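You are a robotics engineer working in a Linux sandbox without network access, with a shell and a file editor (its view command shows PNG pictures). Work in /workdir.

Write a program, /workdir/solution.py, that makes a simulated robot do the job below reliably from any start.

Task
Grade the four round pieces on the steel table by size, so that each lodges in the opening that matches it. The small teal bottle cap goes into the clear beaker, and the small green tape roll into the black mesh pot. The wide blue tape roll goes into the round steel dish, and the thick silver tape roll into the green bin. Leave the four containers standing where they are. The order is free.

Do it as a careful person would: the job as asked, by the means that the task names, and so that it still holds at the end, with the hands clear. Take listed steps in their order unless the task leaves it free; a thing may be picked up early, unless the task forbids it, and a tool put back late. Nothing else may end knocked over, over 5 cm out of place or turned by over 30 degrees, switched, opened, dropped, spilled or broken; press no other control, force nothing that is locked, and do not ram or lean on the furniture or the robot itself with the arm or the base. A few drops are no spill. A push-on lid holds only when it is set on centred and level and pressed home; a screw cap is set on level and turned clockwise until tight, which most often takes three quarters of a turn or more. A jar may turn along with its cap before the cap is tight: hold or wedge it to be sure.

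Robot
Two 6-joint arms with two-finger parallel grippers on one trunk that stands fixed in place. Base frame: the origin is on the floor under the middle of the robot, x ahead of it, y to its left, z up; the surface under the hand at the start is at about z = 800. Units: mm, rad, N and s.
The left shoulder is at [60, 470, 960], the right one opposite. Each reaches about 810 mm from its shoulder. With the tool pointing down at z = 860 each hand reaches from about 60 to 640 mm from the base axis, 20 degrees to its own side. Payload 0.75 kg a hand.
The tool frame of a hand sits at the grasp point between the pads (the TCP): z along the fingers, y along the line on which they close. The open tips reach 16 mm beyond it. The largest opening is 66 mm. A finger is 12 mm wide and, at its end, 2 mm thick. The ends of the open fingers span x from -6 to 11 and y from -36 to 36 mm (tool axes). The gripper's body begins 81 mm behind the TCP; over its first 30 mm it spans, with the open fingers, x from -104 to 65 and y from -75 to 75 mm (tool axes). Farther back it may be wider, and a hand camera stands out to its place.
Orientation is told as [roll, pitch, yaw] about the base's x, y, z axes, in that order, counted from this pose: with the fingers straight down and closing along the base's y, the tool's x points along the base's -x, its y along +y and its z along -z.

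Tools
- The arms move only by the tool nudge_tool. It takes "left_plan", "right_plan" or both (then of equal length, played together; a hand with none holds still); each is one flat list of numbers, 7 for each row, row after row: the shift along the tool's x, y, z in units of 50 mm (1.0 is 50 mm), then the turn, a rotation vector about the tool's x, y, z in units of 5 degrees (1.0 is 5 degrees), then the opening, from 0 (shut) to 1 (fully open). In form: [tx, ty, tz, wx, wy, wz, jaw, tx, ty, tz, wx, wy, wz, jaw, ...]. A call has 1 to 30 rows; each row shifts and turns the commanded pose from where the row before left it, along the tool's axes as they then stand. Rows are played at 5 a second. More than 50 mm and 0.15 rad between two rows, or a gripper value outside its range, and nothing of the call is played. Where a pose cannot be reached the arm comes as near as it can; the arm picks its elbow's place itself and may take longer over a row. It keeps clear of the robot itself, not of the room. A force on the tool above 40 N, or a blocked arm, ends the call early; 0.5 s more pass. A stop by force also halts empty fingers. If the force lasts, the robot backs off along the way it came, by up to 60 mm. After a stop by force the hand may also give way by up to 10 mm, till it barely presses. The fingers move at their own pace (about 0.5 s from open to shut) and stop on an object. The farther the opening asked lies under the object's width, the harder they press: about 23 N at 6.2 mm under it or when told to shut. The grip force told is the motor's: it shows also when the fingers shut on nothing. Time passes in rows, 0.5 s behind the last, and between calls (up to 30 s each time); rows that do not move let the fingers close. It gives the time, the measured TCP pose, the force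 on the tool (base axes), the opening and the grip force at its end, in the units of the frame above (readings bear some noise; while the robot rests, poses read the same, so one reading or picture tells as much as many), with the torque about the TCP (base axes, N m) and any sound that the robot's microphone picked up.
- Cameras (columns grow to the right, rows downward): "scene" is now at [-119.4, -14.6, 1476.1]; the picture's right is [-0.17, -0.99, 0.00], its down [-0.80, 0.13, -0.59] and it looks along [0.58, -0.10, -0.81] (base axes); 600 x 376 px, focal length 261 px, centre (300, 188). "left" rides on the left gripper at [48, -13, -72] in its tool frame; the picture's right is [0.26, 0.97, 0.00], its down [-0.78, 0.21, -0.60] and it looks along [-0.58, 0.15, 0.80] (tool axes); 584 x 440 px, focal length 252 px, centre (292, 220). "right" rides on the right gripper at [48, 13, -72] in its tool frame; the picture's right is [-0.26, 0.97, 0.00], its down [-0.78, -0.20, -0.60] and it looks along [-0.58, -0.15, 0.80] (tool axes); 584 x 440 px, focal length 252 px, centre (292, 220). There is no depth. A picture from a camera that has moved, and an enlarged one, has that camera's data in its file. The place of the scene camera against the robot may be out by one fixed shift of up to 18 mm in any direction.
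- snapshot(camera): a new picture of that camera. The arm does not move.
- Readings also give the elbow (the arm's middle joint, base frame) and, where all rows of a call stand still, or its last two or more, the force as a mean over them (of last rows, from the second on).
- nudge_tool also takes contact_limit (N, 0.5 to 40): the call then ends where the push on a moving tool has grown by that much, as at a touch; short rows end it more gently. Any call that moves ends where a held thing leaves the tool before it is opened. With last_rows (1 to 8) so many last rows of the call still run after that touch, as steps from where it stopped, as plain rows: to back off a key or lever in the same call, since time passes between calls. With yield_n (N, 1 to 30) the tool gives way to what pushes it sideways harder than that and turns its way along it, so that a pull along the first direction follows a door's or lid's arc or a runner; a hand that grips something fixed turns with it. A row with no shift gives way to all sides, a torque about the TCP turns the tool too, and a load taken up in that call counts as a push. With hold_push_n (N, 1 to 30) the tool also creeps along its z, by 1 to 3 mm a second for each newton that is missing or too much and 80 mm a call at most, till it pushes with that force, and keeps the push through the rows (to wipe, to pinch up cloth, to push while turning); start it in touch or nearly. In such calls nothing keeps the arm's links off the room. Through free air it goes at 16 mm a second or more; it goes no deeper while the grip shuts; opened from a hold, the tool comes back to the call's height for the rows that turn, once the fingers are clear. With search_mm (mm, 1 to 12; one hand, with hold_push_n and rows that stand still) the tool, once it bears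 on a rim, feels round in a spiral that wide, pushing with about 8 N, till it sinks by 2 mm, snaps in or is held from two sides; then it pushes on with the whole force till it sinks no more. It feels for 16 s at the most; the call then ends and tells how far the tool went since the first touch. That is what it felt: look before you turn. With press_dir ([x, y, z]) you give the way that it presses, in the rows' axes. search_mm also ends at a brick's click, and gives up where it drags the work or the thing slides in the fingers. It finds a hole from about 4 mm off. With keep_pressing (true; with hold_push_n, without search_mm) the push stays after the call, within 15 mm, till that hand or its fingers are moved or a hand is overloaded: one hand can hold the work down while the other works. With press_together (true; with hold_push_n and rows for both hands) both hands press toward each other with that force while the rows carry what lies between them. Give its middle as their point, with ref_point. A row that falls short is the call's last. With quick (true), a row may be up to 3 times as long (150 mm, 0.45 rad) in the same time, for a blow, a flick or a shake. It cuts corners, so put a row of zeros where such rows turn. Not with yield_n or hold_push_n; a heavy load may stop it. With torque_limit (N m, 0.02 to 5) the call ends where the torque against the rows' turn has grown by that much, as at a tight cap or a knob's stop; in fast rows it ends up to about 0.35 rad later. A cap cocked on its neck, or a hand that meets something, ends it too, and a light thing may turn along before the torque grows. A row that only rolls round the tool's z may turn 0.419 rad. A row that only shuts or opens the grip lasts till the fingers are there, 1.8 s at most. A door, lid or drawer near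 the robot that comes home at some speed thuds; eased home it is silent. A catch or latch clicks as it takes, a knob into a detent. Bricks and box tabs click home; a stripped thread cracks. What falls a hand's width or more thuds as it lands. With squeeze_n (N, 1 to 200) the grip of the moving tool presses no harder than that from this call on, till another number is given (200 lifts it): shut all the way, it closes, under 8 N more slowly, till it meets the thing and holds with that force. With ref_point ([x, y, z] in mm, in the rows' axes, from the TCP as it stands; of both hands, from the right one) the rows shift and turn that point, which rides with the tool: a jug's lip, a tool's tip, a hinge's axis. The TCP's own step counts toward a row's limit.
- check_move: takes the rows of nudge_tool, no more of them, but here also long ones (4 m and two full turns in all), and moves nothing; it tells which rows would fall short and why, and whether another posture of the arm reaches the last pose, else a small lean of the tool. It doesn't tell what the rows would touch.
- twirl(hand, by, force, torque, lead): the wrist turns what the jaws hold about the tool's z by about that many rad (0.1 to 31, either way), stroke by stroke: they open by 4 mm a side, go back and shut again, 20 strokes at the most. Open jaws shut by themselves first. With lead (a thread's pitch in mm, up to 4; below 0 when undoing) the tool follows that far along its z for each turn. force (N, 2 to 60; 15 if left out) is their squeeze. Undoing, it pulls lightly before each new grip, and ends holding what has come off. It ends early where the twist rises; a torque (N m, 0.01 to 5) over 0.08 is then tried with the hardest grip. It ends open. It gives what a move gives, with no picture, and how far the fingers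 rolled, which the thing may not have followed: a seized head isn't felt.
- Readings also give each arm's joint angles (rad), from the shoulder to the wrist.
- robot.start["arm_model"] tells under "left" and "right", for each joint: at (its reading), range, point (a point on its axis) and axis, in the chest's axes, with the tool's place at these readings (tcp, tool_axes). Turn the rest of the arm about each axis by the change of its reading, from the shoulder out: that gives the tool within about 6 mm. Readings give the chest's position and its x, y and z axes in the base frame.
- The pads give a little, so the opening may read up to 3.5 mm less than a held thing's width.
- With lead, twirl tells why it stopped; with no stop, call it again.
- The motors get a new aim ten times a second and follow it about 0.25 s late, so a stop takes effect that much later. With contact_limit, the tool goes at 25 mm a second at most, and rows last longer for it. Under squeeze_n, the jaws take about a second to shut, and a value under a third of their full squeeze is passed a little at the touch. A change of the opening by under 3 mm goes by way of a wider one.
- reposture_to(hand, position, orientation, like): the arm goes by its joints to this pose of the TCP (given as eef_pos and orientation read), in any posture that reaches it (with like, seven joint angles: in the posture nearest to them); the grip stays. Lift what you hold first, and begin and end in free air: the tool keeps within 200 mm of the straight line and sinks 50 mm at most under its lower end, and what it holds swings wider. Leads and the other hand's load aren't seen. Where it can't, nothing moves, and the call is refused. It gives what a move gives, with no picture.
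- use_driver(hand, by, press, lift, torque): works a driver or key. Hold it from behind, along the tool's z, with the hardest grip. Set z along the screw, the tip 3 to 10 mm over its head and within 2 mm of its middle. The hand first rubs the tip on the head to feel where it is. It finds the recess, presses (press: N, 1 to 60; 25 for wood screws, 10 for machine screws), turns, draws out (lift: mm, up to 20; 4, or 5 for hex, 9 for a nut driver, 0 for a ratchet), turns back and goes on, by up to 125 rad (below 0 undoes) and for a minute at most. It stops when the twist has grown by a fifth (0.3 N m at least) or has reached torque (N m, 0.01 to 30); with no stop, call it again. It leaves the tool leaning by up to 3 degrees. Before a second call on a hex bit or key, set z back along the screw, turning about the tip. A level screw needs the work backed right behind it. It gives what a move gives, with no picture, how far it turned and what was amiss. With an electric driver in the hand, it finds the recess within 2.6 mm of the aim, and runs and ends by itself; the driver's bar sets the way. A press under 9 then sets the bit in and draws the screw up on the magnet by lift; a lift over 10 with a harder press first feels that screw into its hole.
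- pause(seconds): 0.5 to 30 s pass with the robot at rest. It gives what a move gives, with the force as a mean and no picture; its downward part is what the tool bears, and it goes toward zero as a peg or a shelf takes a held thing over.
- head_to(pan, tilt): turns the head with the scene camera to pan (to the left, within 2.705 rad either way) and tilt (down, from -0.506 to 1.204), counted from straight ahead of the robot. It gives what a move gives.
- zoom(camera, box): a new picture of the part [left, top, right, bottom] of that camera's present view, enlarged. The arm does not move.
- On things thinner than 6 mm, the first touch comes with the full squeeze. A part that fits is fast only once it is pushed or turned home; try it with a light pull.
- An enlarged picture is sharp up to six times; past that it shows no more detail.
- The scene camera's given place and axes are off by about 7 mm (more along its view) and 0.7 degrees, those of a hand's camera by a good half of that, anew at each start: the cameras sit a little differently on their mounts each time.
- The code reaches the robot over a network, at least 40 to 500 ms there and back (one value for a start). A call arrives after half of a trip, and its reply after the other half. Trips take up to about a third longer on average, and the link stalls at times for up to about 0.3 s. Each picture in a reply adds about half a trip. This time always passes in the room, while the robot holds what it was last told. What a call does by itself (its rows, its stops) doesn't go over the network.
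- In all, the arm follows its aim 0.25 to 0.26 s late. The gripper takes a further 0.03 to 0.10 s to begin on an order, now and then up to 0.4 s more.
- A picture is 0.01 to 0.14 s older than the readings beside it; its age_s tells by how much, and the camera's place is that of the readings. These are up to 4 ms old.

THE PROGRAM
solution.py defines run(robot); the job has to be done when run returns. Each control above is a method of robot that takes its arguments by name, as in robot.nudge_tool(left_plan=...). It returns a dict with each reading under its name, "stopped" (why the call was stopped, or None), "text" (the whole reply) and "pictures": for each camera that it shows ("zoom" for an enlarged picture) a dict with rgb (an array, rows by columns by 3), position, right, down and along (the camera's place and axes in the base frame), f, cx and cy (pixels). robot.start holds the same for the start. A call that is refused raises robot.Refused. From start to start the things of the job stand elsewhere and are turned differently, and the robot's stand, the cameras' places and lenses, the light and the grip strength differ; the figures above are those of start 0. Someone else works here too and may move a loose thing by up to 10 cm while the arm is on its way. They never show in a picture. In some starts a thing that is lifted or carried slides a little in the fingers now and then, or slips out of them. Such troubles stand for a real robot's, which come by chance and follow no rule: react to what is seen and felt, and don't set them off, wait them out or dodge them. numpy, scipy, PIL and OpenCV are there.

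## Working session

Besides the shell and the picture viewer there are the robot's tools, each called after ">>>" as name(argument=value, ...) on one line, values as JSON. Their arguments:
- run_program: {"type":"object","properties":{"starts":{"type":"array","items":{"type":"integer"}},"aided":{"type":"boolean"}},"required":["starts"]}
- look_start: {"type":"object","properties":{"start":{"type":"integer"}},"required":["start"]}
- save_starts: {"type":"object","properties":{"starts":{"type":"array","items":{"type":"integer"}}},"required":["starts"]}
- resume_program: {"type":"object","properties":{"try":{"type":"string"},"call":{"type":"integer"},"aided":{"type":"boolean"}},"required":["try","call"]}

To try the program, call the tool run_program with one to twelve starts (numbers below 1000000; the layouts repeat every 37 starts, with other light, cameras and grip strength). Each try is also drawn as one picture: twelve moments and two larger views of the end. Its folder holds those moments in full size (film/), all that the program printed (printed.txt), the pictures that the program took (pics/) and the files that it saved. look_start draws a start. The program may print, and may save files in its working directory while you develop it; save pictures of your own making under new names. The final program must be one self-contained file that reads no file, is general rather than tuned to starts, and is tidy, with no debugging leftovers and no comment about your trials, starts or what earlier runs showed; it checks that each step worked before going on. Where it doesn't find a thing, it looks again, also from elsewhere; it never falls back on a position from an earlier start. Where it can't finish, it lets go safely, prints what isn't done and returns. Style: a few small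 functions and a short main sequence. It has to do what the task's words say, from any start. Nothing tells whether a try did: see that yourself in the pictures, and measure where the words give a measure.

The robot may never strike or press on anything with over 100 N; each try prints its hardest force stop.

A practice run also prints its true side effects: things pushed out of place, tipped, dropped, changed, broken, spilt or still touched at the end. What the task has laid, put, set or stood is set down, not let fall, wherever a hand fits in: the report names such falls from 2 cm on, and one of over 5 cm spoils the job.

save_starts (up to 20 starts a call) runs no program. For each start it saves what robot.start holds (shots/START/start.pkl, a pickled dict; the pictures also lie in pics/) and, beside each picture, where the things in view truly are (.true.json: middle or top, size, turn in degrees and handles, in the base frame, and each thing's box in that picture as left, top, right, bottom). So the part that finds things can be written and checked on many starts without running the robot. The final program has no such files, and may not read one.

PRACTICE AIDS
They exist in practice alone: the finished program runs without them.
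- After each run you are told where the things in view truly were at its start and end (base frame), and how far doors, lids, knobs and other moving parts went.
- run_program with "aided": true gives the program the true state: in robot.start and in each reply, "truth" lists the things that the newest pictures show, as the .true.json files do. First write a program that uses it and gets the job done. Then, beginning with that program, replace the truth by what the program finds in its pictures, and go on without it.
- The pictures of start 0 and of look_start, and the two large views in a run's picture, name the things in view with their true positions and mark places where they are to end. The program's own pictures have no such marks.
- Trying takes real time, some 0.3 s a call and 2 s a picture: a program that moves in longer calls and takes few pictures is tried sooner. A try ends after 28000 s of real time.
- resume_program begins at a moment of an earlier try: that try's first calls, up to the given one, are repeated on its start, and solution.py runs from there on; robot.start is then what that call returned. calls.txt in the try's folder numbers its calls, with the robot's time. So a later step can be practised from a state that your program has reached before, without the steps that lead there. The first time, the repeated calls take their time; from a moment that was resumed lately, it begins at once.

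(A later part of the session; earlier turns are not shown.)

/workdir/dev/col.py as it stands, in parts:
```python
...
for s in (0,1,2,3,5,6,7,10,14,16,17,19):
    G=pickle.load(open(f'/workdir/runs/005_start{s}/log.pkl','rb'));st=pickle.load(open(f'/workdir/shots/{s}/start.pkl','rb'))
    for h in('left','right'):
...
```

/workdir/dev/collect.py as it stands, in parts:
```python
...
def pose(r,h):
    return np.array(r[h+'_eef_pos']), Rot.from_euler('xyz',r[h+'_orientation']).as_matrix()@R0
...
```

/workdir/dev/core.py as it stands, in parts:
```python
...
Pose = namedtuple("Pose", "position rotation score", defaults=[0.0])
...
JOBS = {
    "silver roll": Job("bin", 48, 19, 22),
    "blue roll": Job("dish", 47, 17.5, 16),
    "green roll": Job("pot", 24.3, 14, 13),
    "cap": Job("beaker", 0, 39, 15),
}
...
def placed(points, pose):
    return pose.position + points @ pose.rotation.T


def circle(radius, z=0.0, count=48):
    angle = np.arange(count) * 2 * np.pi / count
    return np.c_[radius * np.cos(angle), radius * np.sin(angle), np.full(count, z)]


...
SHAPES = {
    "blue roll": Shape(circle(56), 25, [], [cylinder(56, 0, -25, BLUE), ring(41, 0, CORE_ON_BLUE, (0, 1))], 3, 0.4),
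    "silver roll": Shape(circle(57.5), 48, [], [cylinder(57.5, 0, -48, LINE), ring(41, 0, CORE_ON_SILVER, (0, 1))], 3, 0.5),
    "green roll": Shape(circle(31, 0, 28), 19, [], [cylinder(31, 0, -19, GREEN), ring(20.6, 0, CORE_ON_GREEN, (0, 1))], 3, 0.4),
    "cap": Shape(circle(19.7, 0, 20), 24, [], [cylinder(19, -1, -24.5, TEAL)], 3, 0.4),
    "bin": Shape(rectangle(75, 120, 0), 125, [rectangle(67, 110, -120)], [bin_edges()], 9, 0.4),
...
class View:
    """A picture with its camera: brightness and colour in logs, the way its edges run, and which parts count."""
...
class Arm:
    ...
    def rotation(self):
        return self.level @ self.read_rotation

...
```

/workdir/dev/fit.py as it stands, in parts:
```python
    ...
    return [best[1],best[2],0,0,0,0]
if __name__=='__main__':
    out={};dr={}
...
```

View /workdir/runs/006_start0/film.png

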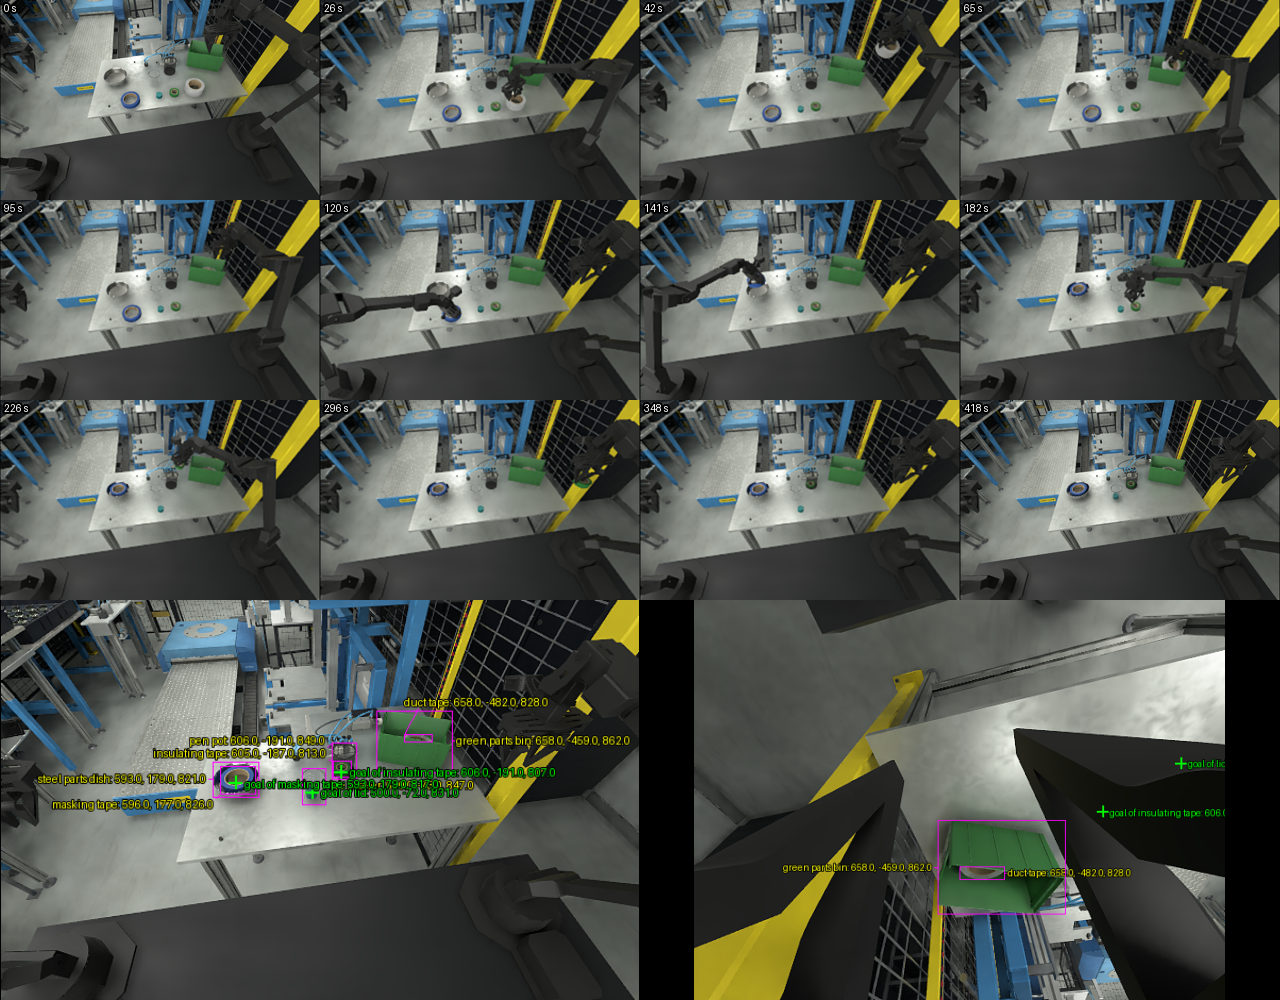

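```bash
cd /workdir; grep -v "fit scene\|fingers" runs/006_start0/log.txt | sed 's/  */ /g' | head -120 | cut -c1-190
```

```text
 3.2 #2 nudge l 5 [ 254.1 449.7 1119.8] [ 0.1 -0.2 0.1] F [8.2 1.4 5.5] open 66.0 
 5.2 #3 nudge r 5 [ 253. -448.7 1120.1] [ 0.1 -0.1 0. ] F [10.6 3.4 8. ] open 66.0 
 5.2 #3 survey
 5.2 #7 pick silver roll
 12.7 #8 nudge r 3 [ 251.1 -449.2 1119. ] [0.1 0. 0.2] F [6.5 2.5 4.7] open 66.0 
 12.7 #8 first_sight silver roll
 15.2 #9 nudge r 8 [ 411.7 -342.2 973. ] [-0.1 0. 21.8] F [-13.2 -5.3 -4. ] open 66.0 
 16.5 #10 nudge r 1 [ 417.9 -335.5 971. ] [-0.1 -0.2 22.8] F [-15.4 -6.2 -4.4] open 66.0 
 16.5 #11 fit hand pic5 silver roll score 0.85 [ 413.7 -303.7 851.4] moved [-1.6 18.6 3.4] vs true [-2.3 3.3 3.4] 0.1s
 16.5 #11 shift [ 2.1 13.4 2. ] level [-2.5 -1.8 0. ] mount [-7.4 -2.6 6.4]
 16.5 #11 plan_grasp silver roll
 16.5 #11 plan 36.1 lean 0.0
 19.9 #12 nudge r 3 [ 418.5 -334.5 971.8] [ 0.1 -0.1 23.1] F [-8.8 -3.3 -1. ] open 47.0 
 19.9 #12 home_in silver roll
 21.5 #13 nudge r 3 [ 401.3 -266.4 970.5] [ 2.7 0.3 24.3] F [-13.2 -8.3 -4.8] open 47.0 
 23.0 #14 nudge r 3 [ 404.5 -260.6 934.6] [ 3. 0.3 24.2] F [3.4 1. 5.9] open 47.0 
 24.3 #15 nudge r 2 [ 400.5 -263. 911.3] [ 3. 0.2 24.3] F [2.3 2.8 7.1] open 47.0 
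 24.3 #16 fit hand pic6 silver roll score 0.85 [ 412.7 -310.4 851.2] moved [-4.8 -1.5 1.2] vs true [-3.3 -3.4 3.2] 0.1s
 26.2 #17 nudge r 1 [ 397.4 -264.7 892.1] [ 2.7 1.3 24.2] F [4. 0.2 6.5] open 47.0 
 26.2 #18 fit hand pic7 silver roll score 0.87 [ 412.9 -309.5 850.9] moved [ 0. -0.1 0.4] vs true [-3.1 -2.5 2.9] 0.0s
 27.9 #19 nudge r 1 [ 396.5 -264.1 877.2] [ 2.3 1.3 24.4] F [4. 0.7 6.9] open 47.0 
 27.9 #20 fit hand pic8 silver roll score 0.84 [ 412.3 -309.7 851. ] moved [-0.6 -0.2 0.1] vs true [-3.7 -2.7 3. ] 0.0s
 27.9 #20 homed silver roll goal [ 396.3 -264.3 845. ] off [ -0.6 -0.6 -31.7] level [-1.6 -1.9 -0. ]
 30.0 #21 nudge r 3 [ 394.7 -264.7 865.6] [ 2.4 0.9 24.3] F [3.2 1.6 6.5] open 47.0 
 31.5 #22 nudge r 3 [ 396. -264. 853.2] [ 2.4 0.9 24.4] F [3.8 2.3 6.3] open 47.0 
 33.0 #23 nudge r 2 [ 396.8 -264.1 844.9] [ 2.2 1.1 24.5] F [1.6 0.3 5.6] open 47.0 
 34.7 #24 nudge r 3 [ 397.1 -264.4 844.3] [ 2.1 1.1 24.5] F [-2.9 -3.1 3.9] open 17.2 
 36.6 #25 nudge r 5 [ 394.7 -265.5 975.3] [ 1.9 4.2 24.5] F [ 0.1 -1.3 -12. ] open 17.2 
 37.8 #26 nudge r 1 [ 397.7 -265.2 997.7] [ 1.9 1.2 24.4] F [ 0.2 -0.6 -11.4] open 17.2 
 37.8 #26 place
 37.8 #26 first_sight bin
 41.0 #27 nudge r 11 [ 564.1 -584. 1098.2] [ 4.3 -24.2 -0.6] F [-20.2 8.4 -14. ] open 17.2 
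 42.1 #28 nudge r 1 [ 570.5 -584.3 1089.2] [ 2.8 -23.2 0.6] F [-22.5 10.8 -10.8] open 17.2 
 42.1 #29 fit hand pic9 silver roll score 0.49 [ 564. -631. 1092.1] moved [-2.2 1.7 -0.1] vs true [-12. 0. -26.9] 0.0s
 42.1 #29 fit hand pic9 bin score 0.54 [ 672.8 -450.2 926.8] moved [14.1 6.6 -0.2] vs true [17.8 5.8 1.8] 0.0s
 42.1 #29 shift [12.4 15.3 -4.2] level [-3.2 -0.6 0. ] mount [-7.5 -2.6 6.6]
 42.1 #29 home_in bin
 44.9 #30 nudge r 6 [ 666.5 -463.6 1035. ] [ 24.8 -17. -33. ] F [-28.8 2.7 -11.1] open 17.2 
 46.2 #31 nudge r 1 [ 668.2 -451.7 1038. ] [ 26.2 -16.4 -33.6] F [-12.5 0. -4.5] open 17.2 
 47.4 #32 nudge r 1 [ 668.7 -450.6 1038.5] [ 26.6 -16.3 -33.6] F [-12.2 0.6 -6.9] open 17.2 
 47.4 #33 fit hand pic10 silver roll score 0.58 [ 641.8 -488.4 1023.8] moved [-1.3 2. 0.6] vs true [-14.2 -6.4 -36.2] 0.1s
 47.4 #33 fit hand pic10 bin score 0.29 [ 659.2 -455.3 919.4] moved [-9.8 -0.5 -1.3] vs true [ 4.2 0.7 -5.6] 0.1s
 49.2 #34 nudge r 1 [ 670.3 -450.9 1030.7] [ 26.5 -16.8 -33.3] F [16.5 -0.6 6.2] open 17.2 
 49.2 #35 fit hand pic11 silver roll score 0.57 [ 643.3 -488.9 1016.2] moved [-0.2 0. 0.2] vs true [-14.7 -5.9 -36.8] 0.1s
 49.2 #35 fit hand pic11 bin score 0.32 [ 665. -455.3 915.9] moved [-4. -0.5 -4.8] vs true [10. 0.7 -9.1] 0.0s
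 51.1 #36 nudge r 1 [ 669.9 -451.3 1013.8] [ 26.2 -16.5 -33.1] F [16.7 -1.2 5.2] open 17.2 
 51.1 #37 fit hand pic12 silver roll score 0.56 [ 643.2 -489.3 999.3] moved [ 0. 0.1 -0.2] vs true [-13.8 -6.3 -36.7] 0.0s
 51.1 #37 fit hand pic12 bin score 0.31 [ 671.6 -458.1 914. ] moved [ 2.6 -3.3 -6.8] vs true [ 16.6 -2.1 -11. ] 0.0s
 51.1 #37 homed bin goal [ 668.3 -453.1 885.6] off [ -0.6 -1.2 -127.5] level [-3.2 -0.6 0. ]
 51.1 #37 CHECK bin grip [ 6.1 -46.6 -6.8] want [-15.5 -31.4] true [ 2. -27.] believed [-14.8 -30.3 57.6] true z 52.0
 55.7 #42 nudge r 3 [ 669.1 -452.7 998.9] [ 25.9 -16.3 -33.1] F [19.6 -0.5 4.2] open 17.2 
 57.3 #43 nudge r 3 [ 668.6 -452.5 985.9] [ 26.2 -16.2 -33.2] F [18.1 0.2 2. ] open 17.2 
 58.8 #44 nudge r 3 [ 668.6 -453.3 972.9] [ 26.6 -16.4 -33.4] F [22.5 -0.5 3.4] open 17.2 
 60.3 #45 nudge r 3 [ 668.9 -454.3 964.3] [ 26.6 -16.7 -34. ] F [16.3 -1.5 3.4] open 17.2 
 61.8 #46 nudge r 3 [ 667.8 -454.8 957.3] [ 26.3 -17.1 -33.5] F [11.1 -0.9 4. ] open 17.2 
 63.2 #47 nudge r 3 [ 668.7 -453.2 953.8] [ 26.8 -17.2 -33.5] F [ 4.5 -0.8 4.5] open 17.2 
 64.8 #48 nudge r 3 [ 667.9 -452.6 941.6] [ 26.3 -16.8 -32.9] F [ 4.8 -0.7 4.1] open 17.2 
 66.5 #49 nudge r 3 [ 668.7 -451.7 928.8] [ 26.5 -16.4 -33.1] F [ 5.4 -1. 4.1] open 17.2 
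 68.1 #50 nudge r 3 [ 668.8 -453.3 917. ] [ 26.3 -16.3 -33.6] F [ 4.5 -0.7 4. ] open 17.2 
 69.7 #51 nudge r 3 [ 667.7 -453.4 904.5] [ 26. -16.2 -33.3] F [ 2.7 -0.3 2.9] open 17.2 
 71.2 #52 nudge r 3 [ 668.7 -452.2 891.5] [ 26.5 -16.5 -33.1] F [ 6.4 -0.4 3.5] open 17.2 
 72.4 #53 nudge r 1 [ 669.3 -451.8 889.5] [ 26.6 -16.9 -33.4] F [ 6.5 -1.1 7.9] open 17.2 
 73.5 #54 nudge r 1 [ 669.2 -451.3 889.1] [ 26.7 -16.9 -33.3] F [-13.7 1.8 2.8] open 17.4 
 74.6 #55 nudge r 1 [ 669.1 -451.4 889. ] [ 26.8 -16.9 -33.3] F [1.1 1.4 9.3] open 17.2 
 75.8 #56 nudge r 1 [ 667.3 -453.5 884.2] [ 25.9 -16.4 -33.1] F [-20.5 2.6 4.1] open 17.6 
 75.8 #56 let_go
 77.5 #57 nudge r 3 [ 666.4 -456.2 877.9] [ 25.5 -15.7 -33.4] F [-3.7 0.5 3.8] open 33.6 
 79.0 #58 nudge r 3 [ 664.6 -456.2 949.4] [ 24.1 -13.4 -33. ] F [-2.5 0.1 -8.4] open 33.6 
 80.2 #59 nudge r 1 [ 666.2 -457.9 978.3] [ 25.2 -15.5 -33.8] F [-0.3 0.3 -8.3] open 33.6 
 83.8 #60 nudge r 13 [ 245.3 -451.1 1126.7] [ 3.4 -2.4 0. ] F [10.1 -1.1 7.8] open 33.6 
 85.0 #61 nudge r 1 [ 246.1 -450.1 1122.6] [ 3. -0.5 0. ] F [-1.7 -1.5 1.7] open 33.6 
 85.0 #61 survey
 85.0 #65 look_for silver roll
 94.7 #66 nudge r 11 [ 592.2 -471.2 1015.2] [ 3.2 -12.6 0.4] F [-22.6 0.9 -8.5] open 33.6 
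 95.8 #67 nudge r 1 [ 596.2 -474.1 1020.2] [ 3.2 -13.5 0.4] F [-14.1 0.6 -7.4] open 33.6 
 96.9 #68 nudge r 1 [ 597.7 -473.7 1022.5] [ 3.7 -14. 0.3] F [-0.1 0.6 -3.3] open 33.6 
 96.9 #69 fit hand pic21 silver roll score 0.91 [ 656.2 -486.8 853.8] moved [ -3.3 -13.4 5.8] vs true [-1.8 -4.8 1.8] 0.3s
101.0 #70 nudge r 11 [ 250.7 -451.1 1123.2] [ 3.1 -1.6 -0.2] F [ 8.1 -1.2 8.2] open 33.6 
102.1 #71 nudge r 1 [ 245.8 -449.9 1122.6] [ 3.1 -0.2 -0.2] F [ 3.1 -1.8 5.8] open 33.6 
102.1 #71 pick blue roll
103.7 #72 nudge l 3 [ 249.8 449. 1119.8] [ 0. -0.4 0.1] F [0. 0.5 0.2] open 66.0 
103.7 #72 first_sight blue roll
107.1 #73 nudge l 12 [392.5 100.6 968.5] [ 0.5 0.4 -49.4] F [-12.5 13.7 -4.7] open 66.0 
107.1 #74 fit hand pic22 blue roll score 0.74 [388.3 95.5 826.9] moved [-3.2 18.8 1.9] vs true [-6.7 1.5 1.9] 0.1s
107.1 #74 shift [-0.3 21.1 1.8] level [ 1. -1.1 0. ] mount [ 0.4 -2. -2.2]
107.1 #74 plan_grasp blue roll
107.1 #74 plan 11.7 lean 25.0
110.3 #75 nudge l 3 [393.3 98.7 968.8] [ 0.4 0.6 -49.7] F [-13. 15.5 -5.6] open 45.0 
110.3 #75 home_in blue roll
112.1 #76 nudge l 4 [355.8 66.3 959.6] [ -1.3 -23. -48.1] F [ 11. -13.4 0.1] open 45.0 
113.2 #77 nudge l 1 [355.7 66.9 973.5] [ -1.6 -25.1 -47.4] F [ 12.4 -13.5 1.1] open 45.0 
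114.7 #78 nudge l 3 [354.9 66.4 951.2] [ -1.9 -27.3 -47.7] F [ 1.1 -1.3 5.6] open 45.0 
116.2 #79 nudge l 3 [354.5 67.4 910.9] [ -1.6 -25. -48. ] F [-0.5 -2.9 6.3] open 45.0 
117.6 #80 nudge l 2 [355.4 66.4 889.8] [ -1.6 -24.9 -48. ] F [ 0. -2.3 5.3] open 45.0 
117.6 #81 fit hand pic23 blue roll score 0.72 [394.3 104.4 824.6] moved [ 3.2 6.5 -2.1] vs true [-0.7 10.4 -0.4] 0.1s
119.6 #82 nudge l 2 [359.3 73.9 869.1] [ -2.5 -24.1 -47. ] F [ 0.8 -1.4 6. ] open 45.0 
119.6 #83 fit hand pic24 blue roll score 0.69 [396.2 104.2 825.7] moved [ 0.6 -0.1 0.3] vs true [ 1.2 10.2 0.7] 0.0s
121.4 #84 nudge l 1 [360. 73.3 855.1] [ -2.5 -24.1 -47. ] F [ 1.4 -1.9 5.9] open 45.0 
121.4 #85 fit hand pic25 blue roll score 0.67 [396.2 104.5 825.8] moved [0. 0.3 0.1] vs true [ 1.2 10.5 0.8] 0.0s
121.4 #85 homed blue roll goal [360.4 74. 826.5] off [ -0.3 1. -27.9] level [ 0.9 -2.3 0. ]
123.7 #86 nudge l 3 [360. 74.7 843.2] [ -2.9 -24.5 -47. ] F [-0.1 -3.3 6.7] open 45.0 
125.2 #87 nudge l 3 [360.1 74.8 830.9] [ -2.7 -24.3 -47.4] F [ 1.8 -1.6 6.7] open 45.0 
126.3 #88 nudge l 1 [359.1 76.4 823.5] [ -2.6 -23.5 -47.5] F [-6.7 8. 3.3] open 45.0 
128.0 #89 nudge l 3 [359.9 76.7 823.1] [ -2.3 -23.5 -47.5] F [-3.2 5.4 4. ] open 18.0 
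130.0 #90 nudge l 5 [359.3 76.8 959.8] [ -2.1 -21.4 -47.5] F [ 0.2 -0.1 -9.2] open 17.8 
131.1 #91 nudge l 1 [359.3 76.5 981.5] [ -2.4 -23.2 -47.4] F [-0.3 -0.7 -9.7] open 17.8 
131.1 #91 place
131.1 #91 first_sight dish
134.1 #92 nudge l 10 [ 598.8 306.3 1005.7] [ -3.7 -15.2 -27.6] F [-22.2 4.7 -8.1] open 17.8 
135.2 #93 nudge l 1 [602.6 311.7 992.5] [ -2. -13.5 -28. ] F [-13.8 4.9 -2.2] open 17.8 
135.2 #94 fit hand pic26 blue roll score 0.57 [624.5 352.9 994.8] moved [-1.5 0.3 4. ] vs true [ 0.5 1.9 -13.2] 0.0s
135.2 #94 fit hand pic26 dish score 0.92 [597.5 178.4 850.7] moved [10.5 -5.8 7. ] vs true [ 4.5 -2.6 8.7] 0.1s
135.2 #94 shift [ 9.3 13.7 10.2] level [ 0.2 -2. 0. ] mount [ 0.4 -2. -2.3]
135.2 #94 home_in dish
138.0 #95 nudge l 5 [564.5 147.2 977.6] [ -3.4 -22.9 -42.4] F [-18.9 10.9 -3.6] open 17.8 
139.5 #96 nudge l 3 [566.5 141.3 942.8] [ -4. -24.3 -43. ] F [ 2.9 -1.1 4.8] open 17.8 
140.9 #97 nudge l 2 [565.1 144.6 922.3] [ -4.2 -24.1 -42.4] F [ 3.1 -2.1 5.1] open 17.8 
140.9 #98 fit hand pic27 blue roll score 0.59 [597.4 179.3 923. ] moved [-0. 0. -0.] vs true [-0.6 6.3 1. ] 0.1s
140.9 #98 fit hand pic27 dish score 0.41 [594.4 185. 843.5] moved [-2.2 8.2 -8.7] vs true [1.4 4. 1.5] 0.0s
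142.6 #99 nudge l 1 [564.2 145.3 903.4] [ -4.3 -23.7 -42.1] F [ 1.6 -1.5 5. ] open 17.8 
```

```bash
cd /workdir; grep -v "fit scene\|fingers" runs/006_start0/log.txt | sed 's/  */ /g' | tail -n +121 | grep -v "nudge" | cut -c1-170 | awk 'NR<32 || NR>72'; grep "fit scene" runs/006_start0/log.txt | sed 's/  */ /g' | tail -8; grep -A22 "homed dish" runs/006_start0/log.txt | grep nudge | sed 's/  */ /g' | head -9;  grep -A16 "homed beaker" runs/006_start0/log.txt | grep nudge | sed 's/  */ /g'; tail -3 runs/006_start0/calls.txt
```

```text
142.6 #100 fit hand pic28 blue roll score 0.59 [596. 179. 903.9] moved [-0.1 -0.2 0.2] vs true [-0. 7. 0.9] 0.1s
142.6 #100 fit hand pic28 dish score 0.31 [601.7 180.9 846.5] moved [ 5.1 4. -5.8] vs true [ 8.7 -0.1 4.5] 0.0s
144.4 #102 fit hand pic29 blue roll score 0.59 [596.7 179.1 887.2] moved [ 0. -0. -0.] vs true [-0.3 7.1 1.2] 0.1s
144.4 #102 fit hand pic29 dish score 0.33 [595.2 184.3 846.2] moved [-1.5 7.4 -6. ] vs true [2.2 3.3 4.2] 0.0s
144.4 #102 homed dish goal [565.2 145.5 846.4] off [ 0.2 0.3 -39.2] level [ 0.2 -2. 0. ]
144.4 #102 CHECK dish grip [-0.3 46.3 -3.3] want [0. 2.3] true [ 4. -9.] believed [-0.1 1.9 22.4] true z 31.0
153.5 #110 let_go
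162.6 #115 survey
162.6 #119 pick green roll
171.5 #120 first_sight green roll
174.4 #122 fit hand pic38 green roll score 0.70 [ 403.6 -182.3 819. ] moved [-13. -5.2 4.2] vs true [-2.4 -5.3 -0. ] 0.1s
174.4 #122 shift [-0.7 10.1 -0. ] level [-3.2 -0.6 0. ] mount [-7.5 -2.6 6.6]
174.4 #122 plan_grasp green roll
174.4 #122 plan 55.1 lean 0.0
177.6 #123 home_in green roll
182.9 #128 fit hand pic39 green roll score 0.67 [ 403.5 -182.3 821.7] moved [-0.1 -0. 2.7] vs true [-2.5 -5.3 2.7] 0.0s
184.8 #130 fit hand pic40 green roll score 0.65 [ 404.2 -181.7 821.7] moved [0.6 0.6 0. ] vs true [-1.8 -4.7 2.7] 0.0s
186.6 #132 fit hand pic41 green roll score 0.64 [ 404.4 -181.4 821.7] moved [ 0.2 0.3 -0.1] vs true [-1.6 -4.4 2.7] 0.0s
186.6 #132 homed green roll goal [ 391.9 -160.2 824.7] off [ 0.8 1.1 -23.8] level [-3.2 -0.6 0. ]
195.0 #137 place
195.0 #137 first_sight pot
198.2 #140 fit hand pic42 green roll score 0.56 [ 602.7 -236.9 990.2] moved [-0.5 0.7 1.1] vs true [ -5.3 -5.9 -10.8] 0.1s
198.2 #140 fit hand pic42 pot score 0.48 [ 604.4 -196.4 895.9] moved [-0.2 -1.8 -1. ] vs true [-1.6 -6.4 -2.1] 0.1s
198.2 #140 shift [-0.9 8.3 -1.1] level [-3.2 -0.6 0. ] mount [-7.5 -2.7 6.6]
198.2 #140 home_in pot
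205.3 #144 fit hand pic43 green roll score 0.59 [ 599. -195.7 968.5] moved [0.1 0.1 0.2] vs true [ -7. -4.7 -15.5] 0.1s
205.3 #144 fit hand pic43 pot score 0.37 [ 601.3 -191.3 893.6] moved [-3.1 5.1 -2.4] vs true [-4.7 -1.3 -4.4] 0.1s
205.3 #144 SETBACK home_in the pot is no longer under the hand
205.3 #144 SETBACK place the pot is no longer under the hand
215.3 #150 survey
215.3 #154 place
308.2 #206 home_in pot
314.9 #210 fit hand pic69 green roll score 0.60 [ 600.5 -195.8 967.2] moved [0.3 0.2 0.3] vs true [ -6.5 -4.8 -15.8] 0.1s
314.9 #210 fit hand pic69 pot score 0.46 [ 602.9 -193.6 898.6] moved [-3.2 0.8 5.5] vs true [-3.1 -3.6 0.6] 0.1s
317.9 #213 fit hand pic70 green roll score 0.60 [ 597.3 -196.5 947.9] moved [-0. -0. -0.4] vs true [ -6.7 -5.5 -16.1] 0.1s
317.9 #213 fit hand pic70 pot score 0.47 [ 603.5 -193.4 896.7] moved [ 0.6 0.2 -2. ] vs true [-2.5 -3.4 -1.3] 0.0s
322.0 #217 fit hand pic71 green roll score 0.60 [ 596.7 -196.2 935. ] moved [-0.2 -0.1 0.4] vs true [ -6.3 -5.2 -16. ] 0.1s
322.0 #217 fit hand pic71 pot score 0.49 [ 603.4 -193.9 891. ] moved [-0. -0.5 -5.7] vs true [-2.6 -3.9 -7. ] 0.0s
324.8 #220 fit hand pic72 green roll score 0.60 [ 597.5 -195.5 929.6] moved [ 0. 0.1 -0. ] vs true [ -6.5 -5.5 -16.4] 0.1s
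324.8 #220 fit hand pic72 pot score 0.51 [ 604. -193.7 898.8] moved [0.6 0.1 7.8] vs true [-2. -3.7 0.8] 0.0s
326.7 #222 fit hand pic73 green roll score 0.60 [ 598.3 -197.6 926.9] moved [-0.1 0. 0.1] vs true [ -6.7 -4.6 -15.1] 0.1s
326.7 #222 fit hand pic73 pot score 0.57 [ 603.9 -193.6 899.6] moved [-0.1 0.1 0.8] vs true [-2.1 -3.6 1.6] 0.0s
326.7 #222 homed pot goal [ 619. -190.6 884.6] off [ 1.6 1.1 -55.3] level [-3.2 -0.6 0. ]
326.7 #222 CHECK pot grip [ 3.4 -23.5 1.6] want [0. 0.] true [-1. -3.] believed [-1.7 -1.3 19. ] true z 19.0
338.5 #232 let_go
347.9 #237 survey
347.9 #241 pick cap
356.6 #242 first_sight cap
361.0 #245 fit hand pic82 cap score 0.64 [399.5 -85.7 814.1] moved [ 1.5 0.7 -6.1] vs true [-0.5 -4.7 -9.9] 0.1s
361.0 #245 shift [ 2.3 11.1 -9.9] level [-3.2 -0.6 0. ] mount [-7.5 -2.7 6.6]
361.0 #245 plan_grasp cap
361.0 #245 plan 70.5 lean 0.0
364.1 #246 home_in cap
369.6 #251 fit hand pic83 cap score 0.52 [402. -84.2 820.7] moved [2.6 1.6 6.6] vs true [ 2. -3.2 -3.3] 0.0s
371.4 #253 fit hand pic84 cap score 0.55 [402.2 -81.2 819.4] moved [ 0.2 3. -1.2] vs true [ 2.2 -0.2 -4.6] 0.0s
374.3 #256 fit hand pic85 cap score 0.60 [398.4 -84.7 828.3] moved [-3.8 -3.5 8.8] vs true [-1.6 -3.7 4.3] 0.0s
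376.0 #258 fit hand pic86 cap score 0.60 [399. -84.7 828.1] moved [ 0.6 -0. -0.2] vs true [-1. -3.7 4.1] 0.0s
376.0 #258 homed cap goal [401.7 -81.7 829.1] off [ 1. -0.3 -5.5] level [-3.2 -0.6 0. ]
382.6 #262 place
382.6 #262 first_sight beaker
385.5 #265 fit hand pic87 cap score 0.56 [500.5 -97. 982.3] moved [ 1.6 0.3 -1.7] vs true [-2.5 -7. -7.7] 0.0s
385.5 #265 fit hand pic87 beaker score 0.77 [504.7 -75. 895.7] moved [-0.4 -1.6 11.6] vs true [-1.3 -4. 0.7] 0.2s
385.5 #265 shift [2. 9.6 1.7] level [-3.2 -0.6 0. ] mount [-7.5 -2.7 6.6]
385.5 #265 home_in beaker
388.7 #268 fit hand pic88 cap score 0.59 [503.1 -77.4 971.7] moved [ 1. 0.7 -0.4] vs true [ -1.9 -8.4 -11.3] 0.0s
388.7 #268 fit hand pic88 beaker score 0.62 [505.3 -74.7 894.9] moved [ 0.6 0.3 -0.9] vs true [-0.7 -3.7 -0.1] 0.1s
394.1 #273 fit hand pic89 cap score 0.59 [503.1 -78.7 947.8] moved [ 0.1 -0.1 0.4] vs true [ -1.9 -7.7 -10.2] 0.0s
394.1 #273 fit hand pic89 beaker score 0.62 [505.9 -75.2 895.5] moved [ 0.7 -0.5 0.6] vs true [-0.1 -4.2 0.5] 0.0s
397.1 #276 fit hand pic90 cap score 0.59 [505.2 -78.1 933.9] moved [ 0.3 -0.1 0.2] vs true [ -1.8 -8.1 -10.1] 0.0s
397.1 #276 fit hand pic90 beaker score 0.61 [505.6 -74.5 896.5] moved [-0.3 0.7 1. ] vs true [-0.4 -3.5 1.5] 0.0s
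397.1 #276 homed beaker goal [502.7 -76.7 901.7] off [ -1.8 0.1 -36.2] level [-3.2 -0.6 0. ]
397.1 #276 CHECK beaker grip [ 2. -1.4 3.5] want [0. 0.] true [1. 1.] believed [ 1.9 -0.1 26.2] true z 26.0
406.3 #284 let_go
415.6 #289 survey
415.6 #293 fit scene pic95 blue roll score 0.57 [604.1 161.9 826.7] moved vs true [ 8.1 -15.1 -12.3] 0.5s
415.6 #293 fit scene pic95 silver roll score 0.54 [590.5 167.4 849.7] moved vs true [-67.5 649.4 -2.3] 0.3s
415.6 #293 fit scene pic95 green roll score 0.72 [ 606.8 -203.7 819.7] moved vs true [ 1.8 -16.7 -3.3] 0.4s
415.6 #293 fit scene pic95 cap score 0.58 [509.7 -80.8 821. ] moved vs true [ 1.7 -16.8 -7. ] 0.2s
415.6 #293 fit scene pic95 bin score 0.60 [ 660.6 -473.1 924.7] moved vs true [ 2.6 -14.1 -0.3] 2.3s
415.6 #293 fit scene pic95 dish score 0.70 [589.6 162. 840.4] moved vs true [ -3.4 -17. -1.6] 0.4s
415.6 #293 fit scene pic95 pot score 0.51 [ 605.2 -206.8 897.1] moved vs true [ -0.8 -15.8 -0.9] 0.6s
415.6 #293 fit scene pic95 beaker score 0.82 [497.7 -87.3 893.2] moved vs true [ -2.3 -14.3 -1.8] 0.9s
149.2 #107 nudge l 3 [565.3 145.8 876.5] [ -3.9 -23.9 -42.5] F [ 4. -1.4 4.3] open 17.8 
150.7 #108 nudge l 3 [564.6 145.2 864.2] [ -4.2 -23.7 -42.5] F [ 3.1 -2.8 5.2] open 17.8 
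152.2 #109 nudge l 3 [564.6 145.6 852.7] [ -4.2 -23.6 -42.5] F [ 1.2 -0.9 5.5] open 17.8 
153.5 #110 nudge l 2 [565. 148.1 845. ] [ -4.1 -22.9 -42.3] F [-13. 7. 4.] open 17.8 
155.0 #111 nudge l 3 [566.3 148. 844.3] [ -4. -23.3 -42.3] F [-9.5 5.1 2.3] open 27.8 
156.7 #112 nudge l 4 [565.9 148.9 947.4] [ -4.3 -21.2 -42. ] F [ 1.2 0.2 -8.1] open 27.8 
157.8 #113 nudge l 1 [566.7 147.9 974. ] [ -3.9 -23.1 -42.3] F [ 0.5 0. -6.9] open 27.8 
161.5 #114 nudge l 14 [ 247.8 452.2 1124.3] [-2.2 -0.1 -0.3] F [ 8.5 -1.5 5. ] open 27.8 
162.6 #115 nudge l 1 [ 245.8 452.2 1122.7] [-0.1 1. 0. ] F [-1.4 1.8 -1.9] open 27.8 
402.1 #281 nudge r 3 [503. -78.5 925.5] [ 3.3 -26.4 39.9] F [-3.8 -3.8 3.1] open 38.8 
403.6 #282 nudge r 3 [504.2 -77.8 915.6] [ 3.2 -26.7 39.9] F [3.6 2.7 5.8] open 38.8 
405.1 #283 nudge r 3 [502.6 -76. 904. ] [ 3.1 -26.8 40.4] F [4.1 3.4 6.9] open 38.8 
406.3 #284 nudge r 1 [502.6 -75.9 902.4] [ 3.1 -26.9 40.4] F [4.9 4.4 6.4] open 38.8 
407.8 #285 nudge r 3 [502.4 -75.7 902.2] [ 3.3 -26.9 39.9] F [-1.1 -2.6 5.4] open 43.4 
409.5 #286 nudge r 3 [499.4 -78.7 942.2] [ 3. -23.8 40.3] F [-2.2 -2.4 -8.4] open 45.6 
410.8 #287 nudge r 1 [502.4 -74.8 973.5] [ 3.3 -26.8 40.1] F [-0.6 -0.3 -8. ] open 45.6 
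414.5 #288 nudge r 14 [ 247.6 -453.9 1120.9] [ 5.5 -1. 0.1] F [ 4.8 0.7 -1.1] open 45.6 
415.6 #289 nudge r 1 [ 245.2 -451.8 1121.3] [ 3.5 -0.1 -0.3] F [ -7.7 -1.7 -11.3] open 45.6 
291 416.6 s zoom
292 417.1 s zoom
293 417.8 s zoom
```

```bash
cd /workdir/dev; cat > show.py <<'E'
import sys,pickle,glob,json
from core import *
from PIL import Image
def pics(run): return sorted(f for f in glob.glob(run+'/pics/*.png') if not f.split('/')[-1].startswith('000_'))
def load(run,e,P=None):
    P=P or pics(run);rd=lambda i:np.array(Image.open(P[i-1]).convert('RGB'))
    i=e['index'];rgb=np.vstack([np.hstack([rd(i),rd(i+1)]),np.hstack([rd(i+2),rd(i+3)])]) if e['big'] else rd(i)
    v=View(dict(rgb=rgb,position=e['origin'],right=e['axes'][0],down=e['axes'][1],along=e['axes'][2],f=e['f'],cx=e['centre'][0]+.5,cy=e['centre'][1]+.5))
    v.clear=np.float32(cv2.imdecode(e['clear'],0));v.rgb=rgb;return v
def draw(im,v,edges,pose,col):
    for ed in edges:
        P=placed(ed.points,pose);d=P-v.origin
        side=1*((d*(ed.face@pose.rotation.T)).sum(1)<=0)-((d*(ed.other@pose.rotation.T)).sum(1)<0)
        l=d@v.axes.T;uv=v.centre+v.f*l[:,:2]/np.maximum(l[:,2:],5)
        for (a,b),s in zip(uv,side):
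            if s and 0<=a<im.shape[1] and 0<=b<im.shape[0]: cv2.circle(im,(int(a*8),int(b*8)),(14 if v.clear[int(b),int(a)] else 5),col,-1,cv2.LINE_AA,3)
def sheet(items,cols=3,out='/tmp/a.png',scale=1,crop=300):
    ims=[]
    for run,i in items:
        L=[e for e in pickle.load(open(run+'/log.pkl','rb')) if e['index']==i];v=load(run,L[-1]);im=(255*(v.rgb/255)**.75).astype('uint8');txt='%s pic%d'%(run.split('/')[-1],i)
        for e in L:
            if e['name']=='fingers':continue
            v.clear=np.float32(cv2.imdecode(e['clear'],0));draw(im,v,SHAPES[e['name']].edges,Pose(*e['result']),(255,0,0) if e['name'] not in JOBS else (255,255,0));txt+=' %s %.2f'%(e['name'][:5],e['result'][2])
        im=cv2.resize(im,(584,366),interpolation=cv2.INTER_AREA) if L[-1]['big'] and cols>1 else im
        if cols>1: im=im[:crop]
        im=im.copy();cv2.putText(im,txt,(3,im.shape[0]-6),0,.45,(0,255,255),1);ims.append(im)
    while len(ims)%cols:ims.append(ims[0]*0)
    M=np.vstack([np.hstack(ims[k:k+cols]) for k in range(0,len(ims),cols)]);Image.fromarray(cv2.resize(M,None,fx=scale,fy=scale,interpolation=cv2.INTER_AREA)).save(out)
if __name__=='__main__':
    items=[]
    for a in sys.argv[2:]:
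        r,l=a.split(':');items+=[('/workdir/runs/'+r,int(i)) for i in l.split(',')]
    sheet(items,int(sys.argv[1]))
E
python3 show.py 3 006_start0:9,10,12,26,27,29,42,43,73,82,84,86
```

```text
(no output)
```

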